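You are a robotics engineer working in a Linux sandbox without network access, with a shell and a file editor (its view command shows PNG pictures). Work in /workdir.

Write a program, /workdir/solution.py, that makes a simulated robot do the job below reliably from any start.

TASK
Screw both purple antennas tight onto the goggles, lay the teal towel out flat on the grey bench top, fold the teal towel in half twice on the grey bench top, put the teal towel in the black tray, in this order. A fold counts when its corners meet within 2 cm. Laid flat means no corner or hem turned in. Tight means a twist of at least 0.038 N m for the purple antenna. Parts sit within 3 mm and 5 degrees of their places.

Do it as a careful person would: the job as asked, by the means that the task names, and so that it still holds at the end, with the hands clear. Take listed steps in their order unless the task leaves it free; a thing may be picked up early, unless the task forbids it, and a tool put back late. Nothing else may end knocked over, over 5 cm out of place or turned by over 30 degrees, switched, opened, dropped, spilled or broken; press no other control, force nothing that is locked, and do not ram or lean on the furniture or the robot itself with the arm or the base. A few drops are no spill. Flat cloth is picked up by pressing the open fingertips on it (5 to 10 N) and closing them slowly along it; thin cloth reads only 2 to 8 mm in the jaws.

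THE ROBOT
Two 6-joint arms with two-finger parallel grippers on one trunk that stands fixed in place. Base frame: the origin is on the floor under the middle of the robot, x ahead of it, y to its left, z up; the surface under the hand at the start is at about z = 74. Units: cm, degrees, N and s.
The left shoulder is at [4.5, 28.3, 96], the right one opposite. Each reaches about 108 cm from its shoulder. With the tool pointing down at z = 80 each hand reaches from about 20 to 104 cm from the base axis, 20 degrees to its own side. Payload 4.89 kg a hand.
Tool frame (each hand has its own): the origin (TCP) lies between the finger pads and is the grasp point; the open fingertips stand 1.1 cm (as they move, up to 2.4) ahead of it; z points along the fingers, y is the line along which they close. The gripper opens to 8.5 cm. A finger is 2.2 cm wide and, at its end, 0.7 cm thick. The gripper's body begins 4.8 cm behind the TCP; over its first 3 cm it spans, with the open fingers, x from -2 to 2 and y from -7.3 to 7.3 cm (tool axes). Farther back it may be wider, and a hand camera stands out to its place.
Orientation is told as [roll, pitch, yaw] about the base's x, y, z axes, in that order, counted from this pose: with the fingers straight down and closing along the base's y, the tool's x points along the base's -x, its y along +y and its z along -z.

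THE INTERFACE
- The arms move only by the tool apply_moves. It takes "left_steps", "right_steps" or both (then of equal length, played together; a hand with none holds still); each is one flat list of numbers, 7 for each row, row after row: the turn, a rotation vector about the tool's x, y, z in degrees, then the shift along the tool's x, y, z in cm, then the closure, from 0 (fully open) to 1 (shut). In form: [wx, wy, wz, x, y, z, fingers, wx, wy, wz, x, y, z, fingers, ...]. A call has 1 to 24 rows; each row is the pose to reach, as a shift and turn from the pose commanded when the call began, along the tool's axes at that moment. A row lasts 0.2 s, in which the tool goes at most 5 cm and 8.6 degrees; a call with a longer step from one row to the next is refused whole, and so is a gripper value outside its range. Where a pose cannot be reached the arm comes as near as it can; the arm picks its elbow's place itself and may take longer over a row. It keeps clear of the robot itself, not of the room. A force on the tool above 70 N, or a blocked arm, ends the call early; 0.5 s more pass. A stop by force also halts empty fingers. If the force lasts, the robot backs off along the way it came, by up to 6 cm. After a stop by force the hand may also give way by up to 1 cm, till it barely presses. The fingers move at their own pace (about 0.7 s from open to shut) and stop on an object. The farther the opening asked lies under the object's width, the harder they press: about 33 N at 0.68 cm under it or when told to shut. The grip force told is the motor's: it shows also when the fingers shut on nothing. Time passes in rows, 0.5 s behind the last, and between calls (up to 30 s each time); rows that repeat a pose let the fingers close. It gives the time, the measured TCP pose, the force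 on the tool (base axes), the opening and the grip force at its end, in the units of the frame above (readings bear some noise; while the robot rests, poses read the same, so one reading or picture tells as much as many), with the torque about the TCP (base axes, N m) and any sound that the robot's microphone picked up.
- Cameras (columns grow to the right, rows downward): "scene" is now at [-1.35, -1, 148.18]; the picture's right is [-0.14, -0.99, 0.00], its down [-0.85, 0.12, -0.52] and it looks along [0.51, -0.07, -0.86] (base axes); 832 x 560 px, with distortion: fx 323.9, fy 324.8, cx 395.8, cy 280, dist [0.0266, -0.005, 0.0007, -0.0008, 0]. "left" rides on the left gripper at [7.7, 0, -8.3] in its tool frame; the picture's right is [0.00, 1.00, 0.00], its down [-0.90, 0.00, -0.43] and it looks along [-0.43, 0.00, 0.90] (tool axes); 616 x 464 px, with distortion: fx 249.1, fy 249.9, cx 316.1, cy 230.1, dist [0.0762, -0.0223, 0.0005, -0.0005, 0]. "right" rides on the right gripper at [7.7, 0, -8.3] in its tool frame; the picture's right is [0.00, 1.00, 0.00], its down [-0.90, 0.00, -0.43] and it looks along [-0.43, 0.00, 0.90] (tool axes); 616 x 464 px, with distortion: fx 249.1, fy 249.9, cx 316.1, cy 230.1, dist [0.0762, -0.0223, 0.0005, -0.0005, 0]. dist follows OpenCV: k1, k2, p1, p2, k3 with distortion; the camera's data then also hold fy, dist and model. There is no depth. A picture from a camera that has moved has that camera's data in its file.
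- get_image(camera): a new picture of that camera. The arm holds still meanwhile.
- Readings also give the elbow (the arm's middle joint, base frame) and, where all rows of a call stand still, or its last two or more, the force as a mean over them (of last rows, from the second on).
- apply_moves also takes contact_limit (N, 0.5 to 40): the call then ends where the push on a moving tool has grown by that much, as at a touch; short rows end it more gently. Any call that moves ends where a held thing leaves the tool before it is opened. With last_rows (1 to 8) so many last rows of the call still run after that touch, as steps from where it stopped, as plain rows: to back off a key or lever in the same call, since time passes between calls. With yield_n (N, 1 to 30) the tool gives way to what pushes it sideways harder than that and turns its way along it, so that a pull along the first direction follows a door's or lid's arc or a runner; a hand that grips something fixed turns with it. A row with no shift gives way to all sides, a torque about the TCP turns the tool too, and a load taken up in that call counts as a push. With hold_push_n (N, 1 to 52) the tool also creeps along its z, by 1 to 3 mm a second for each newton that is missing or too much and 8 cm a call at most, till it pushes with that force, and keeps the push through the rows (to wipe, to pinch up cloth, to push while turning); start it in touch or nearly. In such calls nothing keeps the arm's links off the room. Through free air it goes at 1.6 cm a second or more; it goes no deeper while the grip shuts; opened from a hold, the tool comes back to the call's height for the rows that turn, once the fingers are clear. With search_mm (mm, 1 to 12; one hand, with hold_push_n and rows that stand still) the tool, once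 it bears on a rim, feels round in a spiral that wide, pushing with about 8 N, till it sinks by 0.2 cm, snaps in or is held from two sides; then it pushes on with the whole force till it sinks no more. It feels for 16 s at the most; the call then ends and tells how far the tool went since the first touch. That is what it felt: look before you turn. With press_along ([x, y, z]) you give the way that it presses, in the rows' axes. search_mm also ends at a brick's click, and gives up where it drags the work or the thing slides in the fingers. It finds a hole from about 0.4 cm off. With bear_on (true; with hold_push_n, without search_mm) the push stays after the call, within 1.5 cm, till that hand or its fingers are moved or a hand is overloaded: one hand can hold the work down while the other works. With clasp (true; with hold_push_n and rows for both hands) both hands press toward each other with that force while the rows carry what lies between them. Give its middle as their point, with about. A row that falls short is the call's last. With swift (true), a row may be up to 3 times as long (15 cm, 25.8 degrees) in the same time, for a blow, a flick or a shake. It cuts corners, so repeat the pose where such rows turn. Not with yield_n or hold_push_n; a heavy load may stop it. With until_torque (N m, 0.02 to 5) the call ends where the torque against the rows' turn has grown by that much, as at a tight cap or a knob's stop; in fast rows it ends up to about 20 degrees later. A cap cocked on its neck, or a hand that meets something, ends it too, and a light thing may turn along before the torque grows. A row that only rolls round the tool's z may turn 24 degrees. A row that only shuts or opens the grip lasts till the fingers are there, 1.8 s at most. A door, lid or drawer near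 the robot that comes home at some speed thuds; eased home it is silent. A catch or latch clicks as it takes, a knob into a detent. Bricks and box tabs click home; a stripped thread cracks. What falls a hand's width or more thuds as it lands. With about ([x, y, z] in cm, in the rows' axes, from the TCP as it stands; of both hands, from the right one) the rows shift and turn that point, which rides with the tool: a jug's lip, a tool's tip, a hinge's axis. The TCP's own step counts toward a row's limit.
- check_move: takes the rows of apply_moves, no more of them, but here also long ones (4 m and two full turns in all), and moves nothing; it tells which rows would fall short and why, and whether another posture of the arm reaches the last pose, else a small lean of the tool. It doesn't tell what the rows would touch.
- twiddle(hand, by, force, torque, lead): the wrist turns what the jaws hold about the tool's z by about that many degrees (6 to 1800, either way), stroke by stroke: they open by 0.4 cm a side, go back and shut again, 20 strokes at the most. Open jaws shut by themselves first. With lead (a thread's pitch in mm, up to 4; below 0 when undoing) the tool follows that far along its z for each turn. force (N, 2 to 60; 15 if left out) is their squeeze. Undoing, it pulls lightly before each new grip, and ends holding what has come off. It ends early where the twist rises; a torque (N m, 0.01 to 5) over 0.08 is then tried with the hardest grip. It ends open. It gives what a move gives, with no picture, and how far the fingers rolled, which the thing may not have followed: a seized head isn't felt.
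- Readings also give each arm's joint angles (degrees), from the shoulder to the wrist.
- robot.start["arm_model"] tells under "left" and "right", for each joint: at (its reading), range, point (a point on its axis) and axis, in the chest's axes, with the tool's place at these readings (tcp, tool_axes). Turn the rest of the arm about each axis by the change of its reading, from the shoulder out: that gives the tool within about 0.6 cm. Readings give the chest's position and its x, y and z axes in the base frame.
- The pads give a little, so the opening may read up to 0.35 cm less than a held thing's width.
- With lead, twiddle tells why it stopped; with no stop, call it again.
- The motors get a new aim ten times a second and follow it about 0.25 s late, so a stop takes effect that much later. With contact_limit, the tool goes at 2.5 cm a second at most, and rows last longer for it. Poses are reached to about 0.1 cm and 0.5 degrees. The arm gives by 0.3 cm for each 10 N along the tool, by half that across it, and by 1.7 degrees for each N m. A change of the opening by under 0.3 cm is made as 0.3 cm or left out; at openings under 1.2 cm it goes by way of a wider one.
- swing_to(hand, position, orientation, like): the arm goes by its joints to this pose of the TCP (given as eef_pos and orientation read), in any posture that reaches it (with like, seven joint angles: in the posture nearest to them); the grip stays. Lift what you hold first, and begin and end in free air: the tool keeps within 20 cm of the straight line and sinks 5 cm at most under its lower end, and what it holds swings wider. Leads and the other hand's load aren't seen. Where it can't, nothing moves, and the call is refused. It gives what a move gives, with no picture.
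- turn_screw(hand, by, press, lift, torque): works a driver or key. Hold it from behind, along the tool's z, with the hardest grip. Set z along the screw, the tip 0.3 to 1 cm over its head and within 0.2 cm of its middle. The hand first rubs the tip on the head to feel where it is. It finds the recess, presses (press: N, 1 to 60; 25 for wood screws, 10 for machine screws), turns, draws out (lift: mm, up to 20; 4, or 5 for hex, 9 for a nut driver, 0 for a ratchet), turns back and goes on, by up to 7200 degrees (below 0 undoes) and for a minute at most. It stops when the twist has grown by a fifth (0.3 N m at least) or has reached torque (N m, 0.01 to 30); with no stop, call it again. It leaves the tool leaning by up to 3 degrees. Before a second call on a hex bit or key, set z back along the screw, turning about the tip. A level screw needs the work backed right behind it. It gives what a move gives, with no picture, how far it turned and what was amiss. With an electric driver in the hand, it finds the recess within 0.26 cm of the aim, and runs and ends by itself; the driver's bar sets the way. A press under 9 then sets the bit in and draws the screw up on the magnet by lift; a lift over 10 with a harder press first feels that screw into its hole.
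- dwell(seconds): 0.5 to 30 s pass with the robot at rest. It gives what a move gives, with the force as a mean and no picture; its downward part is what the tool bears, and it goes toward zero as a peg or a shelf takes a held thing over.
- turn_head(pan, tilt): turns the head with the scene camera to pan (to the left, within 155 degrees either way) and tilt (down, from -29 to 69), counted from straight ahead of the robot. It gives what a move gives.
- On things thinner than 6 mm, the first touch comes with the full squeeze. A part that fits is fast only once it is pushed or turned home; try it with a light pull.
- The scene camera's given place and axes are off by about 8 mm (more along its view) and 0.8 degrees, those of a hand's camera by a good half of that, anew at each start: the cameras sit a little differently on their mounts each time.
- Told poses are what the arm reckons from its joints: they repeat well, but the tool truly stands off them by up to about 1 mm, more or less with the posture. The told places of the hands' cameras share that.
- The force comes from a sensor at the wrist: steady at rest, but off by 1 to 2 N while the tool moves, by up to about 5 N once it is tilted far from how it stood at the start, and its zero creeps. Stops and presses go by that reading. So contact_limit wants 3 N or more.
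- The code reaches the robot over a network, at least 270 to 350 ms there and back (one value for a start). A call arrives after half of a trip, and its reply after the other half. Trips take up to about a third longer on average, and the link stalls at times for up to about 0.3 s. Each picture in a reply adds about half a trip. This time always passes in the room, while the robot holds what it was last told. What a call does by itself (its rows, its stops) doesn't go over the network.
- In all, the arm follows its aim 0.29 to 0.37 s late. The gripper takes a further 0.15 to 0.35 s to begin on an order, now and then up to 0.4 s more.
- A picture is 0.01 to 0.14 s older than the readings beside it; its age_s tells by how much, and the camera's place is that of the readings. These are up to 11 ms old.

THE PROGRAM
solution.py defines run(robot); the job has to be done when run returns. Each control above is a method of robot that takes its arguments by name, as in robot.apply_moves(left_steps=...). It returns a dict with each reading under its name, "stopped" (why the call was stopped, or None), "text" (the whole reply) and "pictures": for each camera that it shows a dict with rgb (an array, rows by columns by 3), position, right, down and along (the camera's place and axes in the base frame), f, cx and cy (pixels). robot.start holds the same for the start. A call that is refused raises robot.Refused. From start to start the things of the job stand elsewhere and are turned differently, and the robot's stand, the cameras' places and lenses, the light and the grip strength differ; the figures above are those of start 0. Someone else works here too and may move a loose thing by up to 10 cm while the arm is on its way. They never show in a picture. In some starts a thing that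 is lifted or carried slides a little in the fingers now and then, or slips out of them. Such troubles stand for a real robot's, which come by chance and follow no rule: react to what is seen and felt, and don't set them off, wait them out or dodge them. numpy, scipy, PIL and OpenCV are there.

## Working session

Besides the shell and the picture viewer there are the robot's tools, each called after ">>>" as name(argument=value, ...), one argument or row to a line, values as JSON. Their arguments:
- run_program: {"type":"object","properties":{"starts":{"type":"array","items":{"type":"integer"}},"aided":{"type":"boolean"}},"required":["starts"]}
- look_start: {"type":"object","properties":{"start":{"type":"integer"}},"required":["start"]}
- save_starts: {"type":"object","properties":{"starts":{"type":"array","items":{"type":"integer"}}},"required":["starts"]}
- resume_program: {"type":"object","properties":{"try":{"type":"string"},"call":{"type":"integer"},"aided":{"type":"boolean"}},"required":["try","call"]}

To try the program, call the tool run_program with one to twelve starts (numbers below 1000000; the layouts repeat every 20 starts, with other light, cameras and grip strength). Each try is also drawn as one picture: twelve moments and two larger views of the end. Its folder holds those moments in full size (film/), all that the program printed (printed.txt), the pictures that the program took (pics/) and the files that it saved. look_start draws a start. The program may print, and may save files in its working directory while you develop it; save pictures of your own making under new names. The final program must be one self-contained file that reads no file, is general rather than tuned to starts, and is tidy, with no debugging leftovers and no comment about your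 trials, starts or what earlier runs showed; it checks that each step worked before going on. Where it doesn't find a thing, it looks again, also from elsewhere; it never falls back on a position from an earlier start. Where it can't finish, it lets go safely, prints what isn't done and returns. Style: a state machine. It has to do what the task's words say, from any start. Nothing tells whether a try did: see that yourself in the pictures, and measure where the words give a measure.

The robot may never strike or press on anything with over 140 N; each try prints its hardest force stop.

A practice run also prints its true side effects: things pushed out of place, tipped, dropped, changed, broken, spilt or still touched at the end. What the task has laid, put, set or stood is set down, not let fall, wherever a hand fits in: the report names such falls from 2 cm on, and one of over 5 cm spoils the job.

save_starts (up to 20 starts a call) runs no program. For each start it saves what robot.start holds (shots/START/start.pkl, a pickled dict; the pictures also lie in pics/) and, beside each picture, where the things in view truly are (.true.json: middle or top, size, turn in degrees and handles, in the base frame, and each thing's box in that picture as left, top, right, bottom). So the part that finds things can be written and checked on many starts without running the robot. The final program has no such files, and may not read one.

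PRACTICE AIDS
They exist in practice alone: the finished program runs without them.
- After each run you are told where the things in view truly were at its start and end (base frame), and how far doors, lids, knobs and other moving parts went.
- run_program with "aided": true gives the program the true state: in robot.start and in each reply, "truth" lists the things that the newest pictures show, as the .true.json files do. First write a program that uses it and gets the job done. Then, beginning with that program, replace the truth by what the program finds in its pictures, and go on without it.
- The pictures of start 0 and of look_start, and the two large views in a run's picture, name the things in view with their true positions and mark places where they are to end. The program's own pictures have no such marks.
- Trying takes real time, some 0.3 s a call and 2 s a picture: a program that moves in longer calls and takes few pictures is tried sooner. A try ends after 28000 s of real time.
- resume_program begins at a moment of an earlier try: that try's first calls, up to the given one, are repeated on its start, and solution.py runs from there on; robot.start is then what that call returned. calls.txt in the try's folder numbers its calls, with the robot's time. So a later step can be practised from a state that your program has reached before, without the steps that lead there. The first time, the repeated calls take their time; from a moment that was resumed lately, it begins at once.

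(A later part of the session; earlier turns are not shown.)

```bash
cd /workdir && ls && wc -l src/*.py solution.py && cat dev/build.sh dev/final.sh && cat src/g_towel.py
```

```text
__pycache__
dev
pics
runs
shots
solution.py
src
start0
v
    92 src/a_head.py
   159 src/b_view.py
   176 src/c_arms.py
   170 src/d_cloth.py
   168 src/e_site.py
   298 src/f_antenna.py
   492 src/g_towel.py
   209 src/h_main.py
  1869 solution.py
  3633 total
#!/bin/bash
# build.sh experiment.py... : library + dev helpers + experiment
cd /workdir; cat src/[a-y]_*.py dev/util.py $(for f in "$@"; do echo dev/$f; done) > solution.py; python3 -m py_compile solution.py; date
#!/bin/bash
cd /workdir; cat src/[a-y]_*.py | grep -v '  # dev$' > solution.py; python3 -m py_compile solution.py; grep -n 'log(\b\|P\["\|rep\b\|truth' solution.py | grep -v np.log; python3 -m pyflakes solution.py 2>/dev/null; wc -l solution.py; date


# ---------------------------------------------------------------- handling the towel

def fingertips_at(spot, axes, opening, order=None):
    """The pose whose lowest fingertip edge stands at a spot; order is the opening asked, if another."""
    edge = -PAD_HALF_WIDTH * np.sign(axes[2, 0]) * (abs(axes[2, 0]) > 0.1)
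    return Pose(spot - axes @ (edge, 0.0, tip_length(opening)), axes, opening if order is None else order)


class EndGrip:
    """Both hands side by side at an end of the halved towel, leaning apart, their jaws closing along the strip."""

    SPLAY = {LEFT: -20.0, RIGHT: 6.0}
    FLAP, INSET = 3.6, 2.0

    def __init__(self, long_side, short_side, z):
        self.way, self.across, self.z = unit(long_side), heading(azimuth(long_side) - 90.0), z
        self.offsets = {LEFT: self.INSET * unit(short_side), RIGHT: short_side - self.INSET * unit(short_side)}

    def places(self, corner, run):
        return {hand: corner + offset + run * self.way for hand, offset in self.offsets.items()}

    def poses(self, corner, run, rise, lean=0.0, opening=0.0, order=None):
        """The fingertips so far to the left of a loose corner and so high, the fingers leaning to the left."""
        return {hand: fingertips_at(at(place, self.z + rise), turn(at(self.way, 0.0), self.SPLAY[hand]) @ attitude(
            azimuth(SIDE[hand] * self.across), lean, azimuth(self.way)), opening, order)
            for hand, place in self.places(corner, run).items()}


class ClothHands:
    """Pinches cloth, carries it between two hands and lets it go."""

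    def __init__(self, arms, site):
        self.arms, self.site = arms, site
        self.span, self.yaws = 0.0, {}

    def height(self, clearance):
        """The TCP's height at which shut fingertips stand this far over the bench."""
        return self.site.z + TIP_SHUT + clearance

    def shut_at(self, hand, place, clearance, yaw):
        return self.arms.upright(hand, at(place, self.height(clearance)), yaw, 0.0)

    def park(self, hand):
        return {hand: Pose(at(self.site.parking[hand], self.site.z + 30), attitude(), JAW_MAX)}

    def look(self, place, height=38.0):
        """See the whole towel from above; None if it is not there."""
        for _ in range(3):
            self.arms.move({LEFT: self.arms.upright(LEFT, at(place - (3.0, 0.0), self.site.z + height), 0.0, JAW_MAX),
                            **self.park(RIGHT)})
            towel = Towel.seen(self.arms.view(LEFT), self.site.z + CLOTH)
            if towel is None or towel.whole and norm(towel.middle - place) < 12.0:
                break
            place = np.maximum(towel.middle, (ARM_NEAR, self.site.parking[RIGHT][1] + 25.0))
        log("LOOK", towel and towel.middle.round(1), tw(self.arms))  # dev
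        return towel

    def confirm(self, hands):
        if not all(self.arms.holds(hand) for hand in hands):
            raise Setback("the towel is not in the fingers")

    # Pinching.

    def press(self, places, axes, opening, thickness, push=6.5):
        """Set the open fingertips down at these places till they bear; returns the spots they then aim at."""
        arms = self.arms
        spots = {hand: at(place, self.site.z + thickness) for hand, place in places.items()}

        def descend(rise):
            rows = arms.paths({hand: fingertips_at(spots[hand] + rise * UP, axes[hand], opening) for hand in spots}, 3.0)
            if arms.play({hand: poses + poses[-1:] * 2 for hand, poses in rows.items()}):
                raise Setback("the fingers met something on their way down")
            return {hand: arms.force(hand)[2] for hand in spots}

        arms.move({hand: fingertips_at(spots[hand] + 9.0 * UP, axes[hand], opening) for hand in spots})
        free = descend(4.0)
        for _ in range(8):
            lacking = {hand: push - force + free[hand] for hand, force in descend(0.0).items()}
            log("  press", ["%.2f %.1f" % (spots[h][2] - 74, push - lacking[h]) for h in spots])  # dev
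            if all(-3.5 < lack < 1.8 for lack in lacking.values()):
                return spots
            for hand, lack in lacking.items():
                spots[hand] = spots[hand] - np.clip(0.05 * lack, -1.0, 0.4) * UP
        raise Setback("the fingers found no footing")

    def gather(self, spots, axes, opening, toward=np.zeros(2), ease=0.22):
        """Shut the pressed fingers slowly, drawing back as they lengthen, and lift what they have gathered.

        The finger that stands toward a given side keeps its place.
        """
        arms = self.arms
        for _ in range(4):
            widths = [*np.arange(max(map(arms.width, spots)) - 0.45, 1.2, -0.45), *[0.0] * 5]
            rolls = [0.1 * (-1) ** k for k in range(len(widths) - 1)] + [0.0]
            if not arms.play({hand: [fingertips_at(spot + at((opening - max(before, 1.0)) / 2 * toward, ease * (width == 0)),
                                                   axes[hand] @ turn(UP, roll), before, width)
                                     for before, width, roll in zip([max(map(arms.width, spots))] + widths, widths, rolls)]
                              for hand, spot in spots.items()}):
                break
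        for _ in range(3):
            if not arms.play({hand: [arms.aim[hand].but(shift=rise * UP, opening=0.0) for rise in (1.0, 2.5)]
                              for hand in spots}):
                break
        arms.note(arms.reading, list(spots))

    def pinch_axes(self, hand, corner, yaw):
        """Tool axes with both fingertips level, leaning as little as the arm needs."""
        low, high = (at(corner.tip + corner.inward, self.site.z + rise) for rise in (2.0, 13.0))
        for lean in sorted(range(-30, 31, 5), key=abs):
            axes = attitude(yaw, lean, yaw if heading(yaw) @ corner.inward > 0 else yaw + 180.0)
            if self.arms.reaches(hand, high, axes) and self.arms.cramped(hand, low, axes) <= 0:
                return axes
        return self.arms.upright(hand, low if self.arms.cramped(hand, low) > 0 else high, yaw, 0.0).axes

    def pinch(self, corners, yaws, layers, bite):
        """Look at each corner from close by and pinch it up; a hand that misses tries again.

        For a deep bite the fingers land on the bare bench beside the tip and slide in, so that no layer stays behind.
        """
        arms, corners = self.arms, dict(corners)
        opening = min(2 * bite + 3.8, JAW_MAX)
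        for attempt in range(3):
            hands = [hand for hand in corners if not self.arms.holds(hand)]
            if not hands:
                break
            if attempt:
                self.release(hands)
            above = {hand: at(corners[hand].tip + corners[hand].inward, self.site.z + 13) for hand in hands}
            axes = {hand: self.pinch_axes(hand, corners[hand], yaws[hand]) for hand in hands}
            arms.move({hand: Pose(above[hand], axes[hand], opening) for hand in hands})
            places, slides = {}, {}
            for hand in hands:
                corner = Towel(arms.view(hand), self.site.z + min(layers, 3) * CLOTH).corner_near(corners[hand], 4.0)
                depth = bite + 0.3 * (corner.angle < 75) + 0.2 * (axes[hand][2, 2] > -0.98) + 0.5 * attempt
                corners[hand], slides[hand] = corner, (depth - 0.6) * (bite > 1.8) * corner.inward
                places[hand] = corner.tip + depth * corner.inward - slides[hand]
            spots = self.press(places, axes, opening, 0.0, 6.5 if layers == 1 else 4.5)
            if bite > 1.8:
                spots = {hand: spot + at(slides[hand], 0.0) for hand, spot in spots.items()}
                arms.move({hand: fingertips_at(spots[hand], axes[hand], opening) for hand in hands}, step=0.5)
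            self.gather(spots, axes, opening)
            for h in hands: c = corners[h]; d = min(corners_now(arms) - arms.aim[h].position, key=norm); log("PQ", h, attempt, layers, "ang %.0f w %.2f along %.1f lat %.1f z %.1f" % (c.angle, arms.width(h), d[:2] @ c.inward, np.cross(c.inward, d[:2]), d[2]), "t", arms.reading["t"])  # dev
        self.confirm(corners)
        return corners

    def release(self, hands, opening=4.5, rise=12.0):
        """Open slowly and draw the fingers off along their length."""
        arms = self.arms
        arms.jaws(dict.fromkeys(hands, opening), rows=3)
        arms.move({hand: arms.aim[hand].but(shift=-rise * arms.aim[hand].axes[:, 2]) for hand in hands})

    def pat(self, spots, spreading):
        """Press a ridge flat with the shut fingertips at these spots, and spread it by opening them so far."""
        arms = self.arms
        axes = {hand: arms.aim[hand].axes for hand in spots}
        arms.move({hand: fingertips_at(spots[hand] + 4.5 * UP, axes[hand], 0.0) for hand in spots})
        arms.jaws(dict.fromkeys(spots, 0.0))
        strokes = [(rise, 0.0) for rise in (3.0, 2.0, 1.0, 0.4, 0.0, 0.0)] + [(0.0, share * spreading) for share in (0.25, 0.5, 0.75, 1, 1, 1)]
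        arms.play({hand: [fingertips_at(spots[hand] + rise * UP, axes[hand], width) for rise, width in strokes] for hand in spots})
        arms.move({hand: [arms.aim[hand].but(shift=rise * UP) for rise in (2.0, 12.0)] for hand in spots})

    def release_hem(self, layers):
        """Let go of a hem's two corners and smooth out what the pinch has left in them."""
        middle, spots = self.line()[0][:2], {}
        for hand in HANDS:
            aim, diagonal = self.arms.aim[hand], heading(self.arms.yaw(hand))
            tip = (aim.position + TIP_SHUT * aim.axes[:, 2])[:2]
            spots[hand] = at(tip + 2.5 * np.sign(diagonal @ (middle - tip)) * diagonal, self.site.z + 0.25 * layers)
        self.release(HANDS, rise=4.5)
        self.pat(spots, 2.5)

    # Carrying with both hands.

    def link_hands(self):
        """From now on both hands keep their span and turn with the line between them."""
        _, line, self.span = self.line()
        self.yaws = {hand: self.arms.yaw(hand) - line for hand in HANDS}

    def line(self):
        """The middle between the hands, the azimuth from the right to the left one, and their span."""
        left, right = (self.arms.aim[hand].position for hand in HANDS)
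        return (left + right) / 2, azimuth(left - right), norm((left - right)[:2])

    def tauten(self, length, stride=0.5):
        """Part the hands until the hem between them is just straight."""
        arms, pulls = self.arms, []
        middle, line, span = self.line()
        for self.span in np.arange(min(span, length - 0.5) - 0.2, length + 0.3, stride):
            self.carry([(middle[:2], middle[2] - self.height(0.0), line)])
            pulls.append((arms.force(RIGHT) - arms.force(LEFT))[:2] @ heading(line) / 2)
            if pulls[-1] > min(pulls) + 1.0:
                self.span -= 0.4
                break
        log("TAUT", "%.1f -> %.1f" % (span, self.span), np.round(pulls, 1), [arms.width(h) for h in HANDS])  # dev

    def carry(self, stations, step=3.5):
        """Lead the linked hands through stations: their middle (x, y), their clearance, their line's azimuth."""
        middle, line, _ = self.line()
        last, goals = np.array([*middle, line]), {hand: [] for hand in HANDS}
        for place, clearance, line in stations:
            station = np.array([*place, self.height(clearance), last[3] + wrap(line - last[3])])
            for q in np.linspace(last, station, 2 + int(abs(station[3] - last[3]) / 15))[1:]:
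                for hand in HANDS:
                    position = q[:3] + at(SIDE[hand] * self.span / 2 * heading(q[3]), 0.0)
                    goals[hand].append(self.arms.upright(hand, position, q[3] + self.yaws[hand], 0.0))
            last = station
        self.arms.move(goals, step)
        self.confirm(HANDS)

    def take_edge(self, corners, later_middle):
        """Pinch two corners that will hang side by side, the right hand's on the right."""
        turning = wrap(90.0 - azimuth(corners[LEFT].tip - corners[RIGHT].tip))
        half = norm(corners[LEFT].tip - corners[RIGHT].tip) / 2
        yaws = {}
        for hand, corner in corners.items():
            later = later_middle + (0.0, SIDE[hand] * half)
            yaws[hand] = azimuth(corner.inward)
            if abs(self.arms.wrist_turn(hand, later, yaws[hand] + turning)) > 110:
                yaws[hand] = self.arms.easier_yaw(hand, corner.tip, yaws[hand], later, turning)
        self.pinch(corners, yaws, 1, 0.6)
        self.link_hands()

    def let_go(self):
        """Lay what the hands may hold on the free lane, and rise with open jaws."""
        arms, site = self.arms, self.site
        held = [hand for hand in HANDS if arms.holds(hand)]
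        if held:
            places = np.array([arms.aim[hand].position[:2] for hand in held])
            shift = np.maximum((site.near + 18.0, site.right) - places.min(axis=0), 0.0)
            top = max(site.z + 40.0 * (shift[1] > 5.0), site.z + 16.0, *(arms.aim[hand].position[2] for hand in held))
            for share, z in ((0.0, top), (1.0, top), (1.0, site.z + 5.0)):
                arms.play(arms.paths({hand: arms.upright(hand, at(place + share * shift, z), arms.yaw(hand), 0.0)
                                      for hand, place in zip(held, places)}, 3.0))
        arms.jaws(dict.fromkeys(HANDS, 5.0))
        for hand in HANDS:
            aim = arms.aim[hand]
            arms.play(arms.paths({hand: aim.but(at(aim.position, max(aim.position[2], site.z + 21.0)))}, 4.0))


class TowelWork(ClothHands):
    """Spreads, folds and stows the towel, using the free lane of the bench."""

    AHEAD = np.array([1.0, 0.0])
    OFFSET = 0.9  # The first fold lays the upper layer so far to the left; the second fold's bend takes that up.
    BITE = 3.6

    def lane(self):
        """The middle of the place where the towel is spread."""
        return np.array([self.site.near + TOWEL_SHORT / 2, self.site.right + TOWEL_LONG / 2])

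    def far_hem(self):
        """How far out the held hem ends when the towel is drawn away from the robot."""
        return max(self.site.near, self.site.front + 11.0) + TOWEL_SHORT

    # Spreading.

    def retrieve(self, near):
        """With the right hand, find the towel wherever it lies, take it by its bulk and lay it on the lane."""
        arms, site = self.arms, self.site
        arms.move(self.park(LEFT))

        def cloth_in(view):
            places = find_paint(view, "teal", site.z)
            return places if len(places) > 200 else None

        places = site.search("the towel", cloth_in, near)
        places = site.search("the towel", cloth_in, places.mean(axis=0))
        depth = spatial.cKDTree(places).query_ball_point(places, 4.0, return_length=True) / 200
        place = places[np.argmax(4.0 * depth + [min(site.clearance(place), 7.0) for place in places])]
        above = arms.upright(RIGHT, at(place, site.z + 16.0), 0.0, 6.5)
        arms.move({RIGHT: above})
        arms.play(arms.paths({RIGHT: fingertips_at(at(place, site.z), above.axes, 6.5)}, 0.5), contact_limit=4.0)
        arms.jaws({RIGHT: 0.0}, rows=16, hold_push_n=6.0)
        arms.move({RIGHT: self.shut_at(RIGHT, place, 44.0, 0.0)}, step=3.0)
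        self.confirm([RIGHT])
        end = np.array([site.near + 14.0, site.right + 6.0])
        arms.move({RIGHT: [self.shut_at(RIGHT, end + (0.0, aside), clearance, 0.0) for aside, clearance in ((0.0, 44.0), (6.0, 4.0))]})
        self.release([RIGHT], 6.5)

    def free_corners(self, towel):
        """The tips of a heap that the left hand can take without touching anything else, the most corner-like first."""
        site = self.site
        return sorted((corner for corner in towel.corners() if self.arms.reaches(LEFT, at(corner.tip, self.height(3.0)))
                       and site.clearance(corner.tip) > 5.0 and corner.tip[0] > site.front + 3.0),
                      key=lambda corner: abs(corner.angle - 85.0) / 15.0 - min(site.clearance(corner.tip), 12.0))

    def draw_out(self, corner, layers, bite):
        """Hang the towel from a corner and lay it along the lane; returns its far end and how far off that is."""
        arms, site = self.arms, self.site
        start, lane = np.array([site.near + 2.0, site.right - 3.0]), 68.0
        way = heading(lane)
        turning = wrap(lane + 180.0 - azimuth(corner.inward))
        yaw = arms.easier_yaw(LEFT, corner.tip, azimuth(corner.inward), start + 30 * way, turning)
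        corner = self.pinch({LEFT: corner}, {LEFT: yaw}, layers, bite)[LEFT]
        arms.move({LEFT: [self.shut_at(LEFT, corner.tip + (0.0, 4.0), 24.0, yaw),
                          self.shut_at(LEFT, start + 6 * way, 50.0, yaw + turning),
                          self.shut_at(LEFT, start, 56.0, yaw + turning)]})
        self.confirm([LEFT])
        arms.move({LEFT: [self.shut_at(LEFT, start + run * way, clearance, yaw + turning)
                          for run, clearance in ((16.0, 49.0), (32.0, 37.0), (62.0, 7.0), (68.0, 2.0))]}, step=4.0)
        self.confirm([LEFT])
        arms.move({RIGHT: arms.upright(RIGHT, at(start + 18 * way, site.z + 24.0), lane, JAW_MAX)})
        towel, held = Towel(arms.view(RIGHT), site.z + CLOTH), arms.aim[LEFT].position[:2]
        tail = max(towel.corners(), key=lambda c: norm(c.tip - held), default=None)
        if tail is None:
            raise Setback("the towel's far end is not in view")
        log("TAIL", tail.tip.round(1), "%.0f %.0f len %.1f" % (tail.angle, azimuth(tail.inward), norm(tail.tip - held)), tw(arms))  # dev
        return tail, norm(tail.tip - held)

    def lay_diagonal(self, tail):
        """With one corner in the left hand, take the opposite one and lay the towel out between them."""
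        arms, site = self.arms, self.site
        self.pinch({RIGHT: tail}, {RIGHT: azimuth(tail.inward)}, 1, 0.8)
        self.link_hands()
        end = np.array([site.near + 1.0, site.right])
        line = next((line for line in range(90, 55, -5)
                     if arms.reaches(RIGHT, at(end + (TOWEL_SHORT + 1) * heading(line - 56), self.height(2.0)))), 60)
        middle, back = end + 25 * heading(line), heading(line - 90)
        self.carry([(middle + 16 * back, 27.0, line), (middle + 32 * back, 25.0, line)], step=4.5)
        self.tauten(np.hypot(TOWEL_LONG, TOWEL_SHORT) - 1.5, 1.2)
        self.carry([(middle + run * back, clearance, line) for run, clearance in ((25, 19), (6, 4), (0, 0.7))])
        self.release(HANDS)

    def open_heap(self, corner):
        """Work from any tip of a heap to two opposite corners, and lay the towel out between those."""
        for attempt in range(3):
            if attempt:
                self.release([LEFT])
                self.arms.move(self.park(RIGHT))
            corner, length = self.draw_out(corner, *((1, 0.8) if attempt else (2, 1.5)))
            if length > (45.0 if attempt else 48.0):
                break
        self.lay_diagonal(corner)

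    def hang_by_hem(self, corners, start, way):
        """Take the corners of a long hem and hang the towel over a place, from which it will go this way."""
        self.take_edge(corners, start)
        middle, line, _ = self.line()
        self.carry([(middle[:2] + 2 * way, 13.0, line), (start + 7 * way, TOWEL_SHORT + 5, 90), (start, TOWEL_SHORT + 2, 90)], 4.5)
        self.tauten(TOWEL_LONG)

    def lay_flat(self, first, second):
        """Hang the towel from the corners of a long hem and draw it onto the bench."""
        site = self.site
        outward = first.tip[1] < second.tip[1]
        way = self.AHEAD if outward else -self.AHEAD
        end = np.array([self.far_hem() if outward else max(site.near + 1.0, min(site.front + 19.5, 42.0)), self.lane()[1]])
        start = end - (TOWEL_SHORT + 9) * way
        self.hang_by_hem({RIGHT: first, LEFT: second} if outward else {LEFT: first, RIGHT: second}, start, way)
        self.draw_flat(start, way)

    def draw_flat(self, start, way):
        """From where it hangs, draw the towel onto the bench behind its held hem."""
        self.carry([(start + run * way, clearance, 90) for run, clearance in (
            (12, TOWEL_SHORT - 4), (TOWEL_SHORT + 4, 4.0), (TOWEL_SHORT + 9, 0.5))], step=3.0)
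        self.release_hem(1)

    # Folding.

    def tip_below(self, hand, expected, layers, within):
        return Towel(self.arms.view(hand), self.site.z + layers * CLOTH).corner_near(expected, within).tip

    def fold_once(self, towel, choosy):
        """Hang the towel from its near long hem, drape it onto the bench and bring that hem back onto the other.

        Returns the middle of the strip that this makes. If choosy and a corner is bunched up in the jaws,
        it lays the towel flat again instead and returns None.
        """
        frame = towel.frame()
        k = min((k for k in range(4) if sides_of(frame)[k] > 36), key=lambda k: frame[k, 0] + frame[(k + 1) % 4, 0])
        start = np.array([max(self.site.front + 0.5, 37.5), self.lane()[1]])
        rep = Rep2(self.arms, 1)  # dev
        self.hang_by_hem({LEFT: corner_of(frame, k), RIGHT: corner_of(frame, k + 1)}, start, self.AHEAD)
        if choosy and self.span < TOWEL_LONG - 1.8:
            start[0] = self.far_hem() - TOWEL_SHORT - 9
            self.carry([(start, TOWEL_SHORT + 2, 90)])
            self.draw_flat(start, self.AHEAD)
            return None
        self.carry([(start + run * self.AHEAD, clearance, 90)
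                    for run, clearance in ((4, TOWEL_SHORT - 4), (18, 16.5), (28, 12), (18, 9.5), (14, 7.5))], step=3.0)
        rep("UNDER", start)  # dev
        tips = {hand: self.tip_below(hand, Corner(start + (6.5, SIDE[hand] * TOWEL_LONG / 2), (1.0, -SIDE[hand])), 1, 8.0)
                for hand in HANDS}
        line = azimuth(tips[LEFT] - tips[RIGHT])
        back = heading(line - 90)
        end = (tips[LEFT] + tips[RIGHT]) / 2 + self.OFFSET * heading(line) - 0.4 * back
        self.carry([(end + run * back, clearance, line + 0.7) for run, clearance in ((4, 4.5), (1.2, 2.1), (0, 0.6))], step=1.5)
        self.release_hem(2)
        rep("FOLD1", end)  # dev
        return end + TOWEL_SHORT / 4 * back

    def take_end(self, grip, corner):
        """Gather both layers of the strip's end into the jaws; corner is its loose corner."""
        arms, opening = self.arms, grip.FLAP + 1.0
        above = grip.poses(corner.tip, 1.0, 11.0, 6.0, opening)
        arms.move({hand: [pose.but(shift=at(-SIDE[hand] * 8.0 * grip.across, 7.0)), pose] for hand, pose in above.items()})
        tip = self.tip_below(LEFT, corner, 2, 3.0)
        self.rep.o = tip; self.rep("PICK"); log("   frame-tip", (corner.tip - tip).round(1))  # dev
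        axes = {hand: pose.axes for hand, pose in above.items()}
        spots = self.press(grip.places(tip, grip.FLAP - opening / 2), axes, opening, 0.28, 6.0)
        self.gather(spots, axes, opening, grip.way, 0.15)
        self.rep("GRIP"); log("   w", [arms.width(h) for h in HANDS])  # dev
        self.confirm(HANDS)

    def lead_end(self, grip, tip, stations, step):
        """Lead the held end through stations: how far beyond a tip, how high, how much the fingers lean."""
        poses = [grip.poses(tip, *station) for station in stations]
        self.arms.move({hand: [pair[hand] for pair in poses] for hand in HANDS}, step)
        self.confirm(HANDS)

    def fold_again(self, towel):
        """Lift the strip's right end, draw the strip within the right hand's reach and lay that end on the other.

        Returns the place of the four corners.
        """
        arms, site, frame = self.arms, self.site, towel.frame()
        k = right_end(frame, TOWEL_LONG)
        grip = EndGrip(frame[k - 1] - frame[k], frame[(k + 1) % 4] - frame[k], site.z)
        rep = self.rep = Rep(arms, frame[k - 1], grip.way, grip.across); rep("START")  # dev
        self.take_end(grip, corner_of(frame, k))
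        for drawn in range(8, 40):
            tip = frame[k - 1] - drawn * grip.way
            pose = grip.poses(tip, 0.0, 10.0)[RIGHT]
            if arms.reaches(RIGHT, pose.position, pose.axes) or tip[1] - TOWEL_LONG / 2 < site.right - 6.0:
                break
        self.lead_end(grip, tip, ((max(drawn - 42.0, -27.0), 8.0, 10.0), (-34.2, 16.0, 15.0), (-23.0, 16.5), (-13.0, 14.0), (-9.0, 10.0)), 3.0)
        aim = tip  # dev
        tip = self.tip_below(LEFT, Corner(tip, grip.across - grip.way), 2, 8.0)
        log("   drawn", drawn, (tip - aim).round(1), tip.round(1)); rep.o = tip; rep("UNDER")  # dev
        low, short, wide, goal = 2.6, grip.FLAP - 0.15, grip.FLAP + 1.4, tip - 0.35 * grip.across
        self.lead_end(grip, goal, ((-short - 3.0, low + 3.5), (-short - 0.5, low + 1.0), (-short, low)), 1.5)
        rep("LAID")  # dev
        opened = [grip.poses(goal, width / 2 - short - 0.2, low + 0.3 + 0.1 * width, 0.0, width, min(width + 1.0, wide))
                  for width in (0.6, *np.linspace(0.6, wide, 8))]
        arms.play({hand: [pair[hand] for pair in opened] for hand in HANDS})
        rep("OPEN")  # dev
        apart = {LEFT: at(-8.0 * grip.across, 14.0), RIGHT: at(-14.0 * grip.way, 14.0)}
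        arms.move({hand: [arms.aim[hand].but(shift=shift) for shift in (6.0 * UP, apart[hand])] for hand in HANDS}, step=3.0)
        rep("FOLD2")  # dev
        return tip

    # Stowing.

    def slanted(self, place, clearance, yaw, lean):
        """The shut right hand at a place, leaning over the cloth it holds as far as it can, up to this angle."""
        poses = (fingertips_at(at(place, self.site.z + clearance), attitude(yaw, -tilt, yaw), 0.0) for tilt in range(lean, 0, -5))
        return (next((pose for pose in poses if self.arms.reaches(RIGHT, pose.position, pose.axes)), None)
                or self.shut_at(RIGHT, place, clearance, yaw))

    def stow(self, towel):
        """Pinch all four corners, carry the towel by them and draw it into the tray."""
        arms, site, frame = self.arms, self.site, towel.frame()
        k = int(np.argmax(frame @ (-1.0, 1.0)))
        corner = towel.corner_near(corner_of(frame, k), 6.0)
        long_side = max(frame[(k + 1) % 4] - frame[k], frame[k - 1] - frame[k], key=norm)
        body = frame.mean(axis=0) - corner.tip - self.BITE * corner.inward
        arms.move(self.park(LEFT))
        site.find_tray_again()
        yaw, turning = azimuth(corner.inward), wrap(site.tray_heading - azimuth(long_side))
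        trail, length = heading(azimuth(body) + turning), 2 * norm(body) + self.BITE
        end = site.tray - (norm(body) - 1.6) * trail
        arms.move({RIGHT: arms.upright(RIGHT, at(corner.tip, site.z + 24.0), yaw, JAW_MAX)})
        grip = self.pinch({RIGHT: corner}, {RIGHT: yaw}, 4, self.BITE)[RIGHT].tip + self.BITE * corner.inward
        self.rep("SGRIP")  # dev
        arms.move({RIGHT: [self.slanted(grip + run * corner.inward, clearance, yaw, lean) for run, clearance, lean in (
            (0, 6, 25), (2, 14, 50), (5, 24, 70), (8, length + 13, 70))]}, step=3.0)
        self.rep("HANG")  # dev
        for stations, step in ((((length - 2, length + 13, 70), (length, length + 2, 70)), 3.5),
                               (((length - 6, length - 5, 70), (6, 8, 35), (1.5, 3, 0), (0, TRAY_FLOOR + 0.5, 0)), 2.5)):
            self.confirm([RIGHT])
            arms.move({RIGHT: [self.slanted(end + run * trail, clearance, yaw + turning, lean)
                               for run, clearance, lean in stations]}, step)
        self.rep.o = end - self.BITE * heading(yaw + turning); self.rep.w, self.rep.a = heading(azimuth(self.rep.w) + turning), heading(azimuth(self.rep.a) + turning); self.rep("STOWED")  # dev
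        arms.jaws({RIGHT: 2.0})
        arms.jaws({RIGHT: 7.5}, rows=18)
        arms.move({RIGHT: arms.aim[RIGHT].but(shift=6.0 * UP)}, step=3.0)
        self.rep("END")  # dev
        self.square_up(end - (self.BITE - 1.2) * heading(yaw + turning))
        self.rep("POST")  # dev

    def square_up(self, place):
        """Nudge the stack of corners in the tray together from both sides."""
        arms, axes = self.arms, self.arms.aim[RIGHT].axes
        spot = at(place, self.site.z + TRAY_FLOOR + 0.15)
        arms.move({RIGHT: fingertips_at(spot + 5.0 * UP, axes, 6.4)})
        arms.play(arms.paths({RIGHT: fingertips_at(spot, axes, 6.4)}, 0.5), contact_limit=4.0)
        if arms.measured(RIGHT).position[2] < fingertips_at(spot, axes, 6.4).position[2] + 0.5:
            arms.play({RIGHT: [fingertips_at(spot, axes, width + 0.4, width) for width in (*np.linspace(6.0, 2.8, 8), 2.8, 2.8)]})
            arms.jaws({RIGHT: 6.4}, rows=6)
        arms.move({RIGHT: arms.aim[RIGHT].but(shift=10.0 * UP)}, step=3.0)
```

```bash
cd /workdir && cat dev/e52.py 2>/dev/null || find . -name 'e52.py' | xargs cat
```

```text
def cs(A): return " ".join("(%.1f %.1f %.1f)" % (*c[:2], c[2] - 74) for c in corners_now(A))
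class TW(TowelWork):
    def cycle(self, towel, tray, R):
        arms, site, frame = self.arms, self.site, towel.frame()
        k = int(np.argmax(frame @ (-1.0, 1.0)))
        corner = towel.corner_near(corner_of(frame, k), 6.0)
        long_side = max(frame[(k + 1) % 4] - frame[k], frame[k - 1] - frame[k], key=norm)
        body = frame.mean(axis=0) - corner.tip - self.BITE * corner.inward
        self.rep.o, self.rep.w = corner.tip, -unit(long_side); self.rep.a = heading(azimuth(self.rep.w) - 90); self.rep("BEFORE")
        arms.move(self.park(LEFT))
        yaw, turning = azimuth(corner.inward), wrap((site.tray_heading if tray else -90.0) - azimuth(long_side))
        trail, length = heading(azimuth(body) + turning), 2 * norm(body) + self.BITE
        end = site.tray - (norm(body) - 1.6) * trail if tray else np.array([max(46.0, site.front + 8), min(site.right + 27.0, 26.0)])
        floor = TRAY_FLOOR if tray else 0.0
        arms.move({RIGHT: arms.upright(RIGHT, at(corner.tip, site.z + 24.0), yaw, JAW_MAX)})
        grip = self.pinch({RIGHT: corner}, {RIGHT: yaw}, 4, self.BITE)[RIGHT].tip + self.BITE * corner.inward
        self.rep("SGRIP")
        arms.move({RIGHT: [self.slanted(grip + run * corner.inward, clearance, yaw, lean) for run, clearance, lean in (
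            (0, 6, 25), (2, 14, 50), (5, 24, 70), (8, length + 13, 70))]}, step=3.0)
        high = R.get("high", 0.5)
        for stations, step in ((((length - 2, length + 13, 70), (length, length + 2, 70)), 3.5),
                               (((length - 6, length - 5, 70), (6, 8, 35), (1.5, max(3, high + 1), 0), (0, floor + high, 0)), 2.5)):
            self.confirm([RIGHT])
            arms.move({RIGHT: [self.slanted(end + run * trail, clearance, yaw + turning, lean) for run, clearance, lean in stations]}, step)
        self.rep.o = end - self.BITE * heading(yaw + turning); self.rep.w, self.rep.a = heading(azimuth(self.rep.w) + turning), heading(azimuth(self.rep.a) + turning); self.rep("STOWED")
        side = unit(self.rep.w + self.rep.a)
        def tr(): return [(o["centre"][:2], o["yaw"]) for o in things(arms.reading, "black tray")][:1] if tray else ""
        log("  tray", tr())
        if "shift" in R:
            a = arms.aim[RIGHT]; arms.move({RIGHT: a.but(shift=at(R["shift"] * side, 0))}, step=0.7)
        a, w0 = arms.aim[RIGHT], arms.width(RIGHT)
        ws = [w0 + 0.5] * 2 + list(np.linspace(w0 + 0.8, 7.0, 18)) + [7.0] * 2
        lag = [w0] * 3 + ws[:-3]
        arms.play({RIGHT: [a.but(shift=at(R["side"] * (l - w0) / 2 * side, 0), opening=w) for w, l in zip(ws, lag)]})
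        arms.move({RIGHT: arms.aim[RIGHT].but(shift=5.0 * UP)}, step=3.0)
        log("R", tray, R, tr()); self.rep("END")
        self.pat({RIGHT: at(self.rep.o + 5.0 * heading(yaw + turning) + 1.3 * side, site.z + floor + 1.3)}, 0.0)
        self.rep("POST"); log("  tray", tr())
        return end + 10 * trail
RS = [dict(side=0, high=1.6), dict(side=1, high=0.5), dict(side=1, high=1.6), dict(side=1, high=1.0, shift=-1.2)]
def run(robot):
    global P
    V = layout(robot.start)
    P = {}; V = [0, 1, 2, 3, 4, 5, 6, 7, 8, 9, 10, 11, 13, 14, 15, 16, 17, 18, 19, 12].index(V)
    log(P)
    job = Job(robot); job.MOST_SETBACKS = 2
    A, site = job.arms, job.site; W = job.cloth = TW(A, site)
    def prepare():
        for h in HANDS: A.calibrate(h)
        A.move(job.cloth.park(LEFT)); site.survey(); job.antennas = 1; job.undone = list(STEPS[1:])
        job.place = site.teal.mean(axis=0) if len(site.teal) else job.cloth.lane(); log("SITE", site.near, site.right, site.front, job.place)
        return job.inspect
    sp, rt = job.spread, job.retrieve
    def spread(): return sp() if A.reading["t"] < 230 else None
    def retrieve(): return rt() if A.reading["t"] < 120 else None
    def stow():
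        towel = job.towel
        for n in range(5):
            last = n == 4 or A.reading["t"] > 375
            place = W.cycle(towel, last, RS[(V + n) % 4])
            if last: break
            towel = W.look(place)
            if not towel.lies_quartered(2.0): log("BROKEN"); break
    job.prepare, job.spread, job.retrieve, job.stow = prepare, spread, retrieve, stow
    try: job.run()
    except Exception as e:
        import traceback; log(traceback.format_exc()); print("EXC", e)
```

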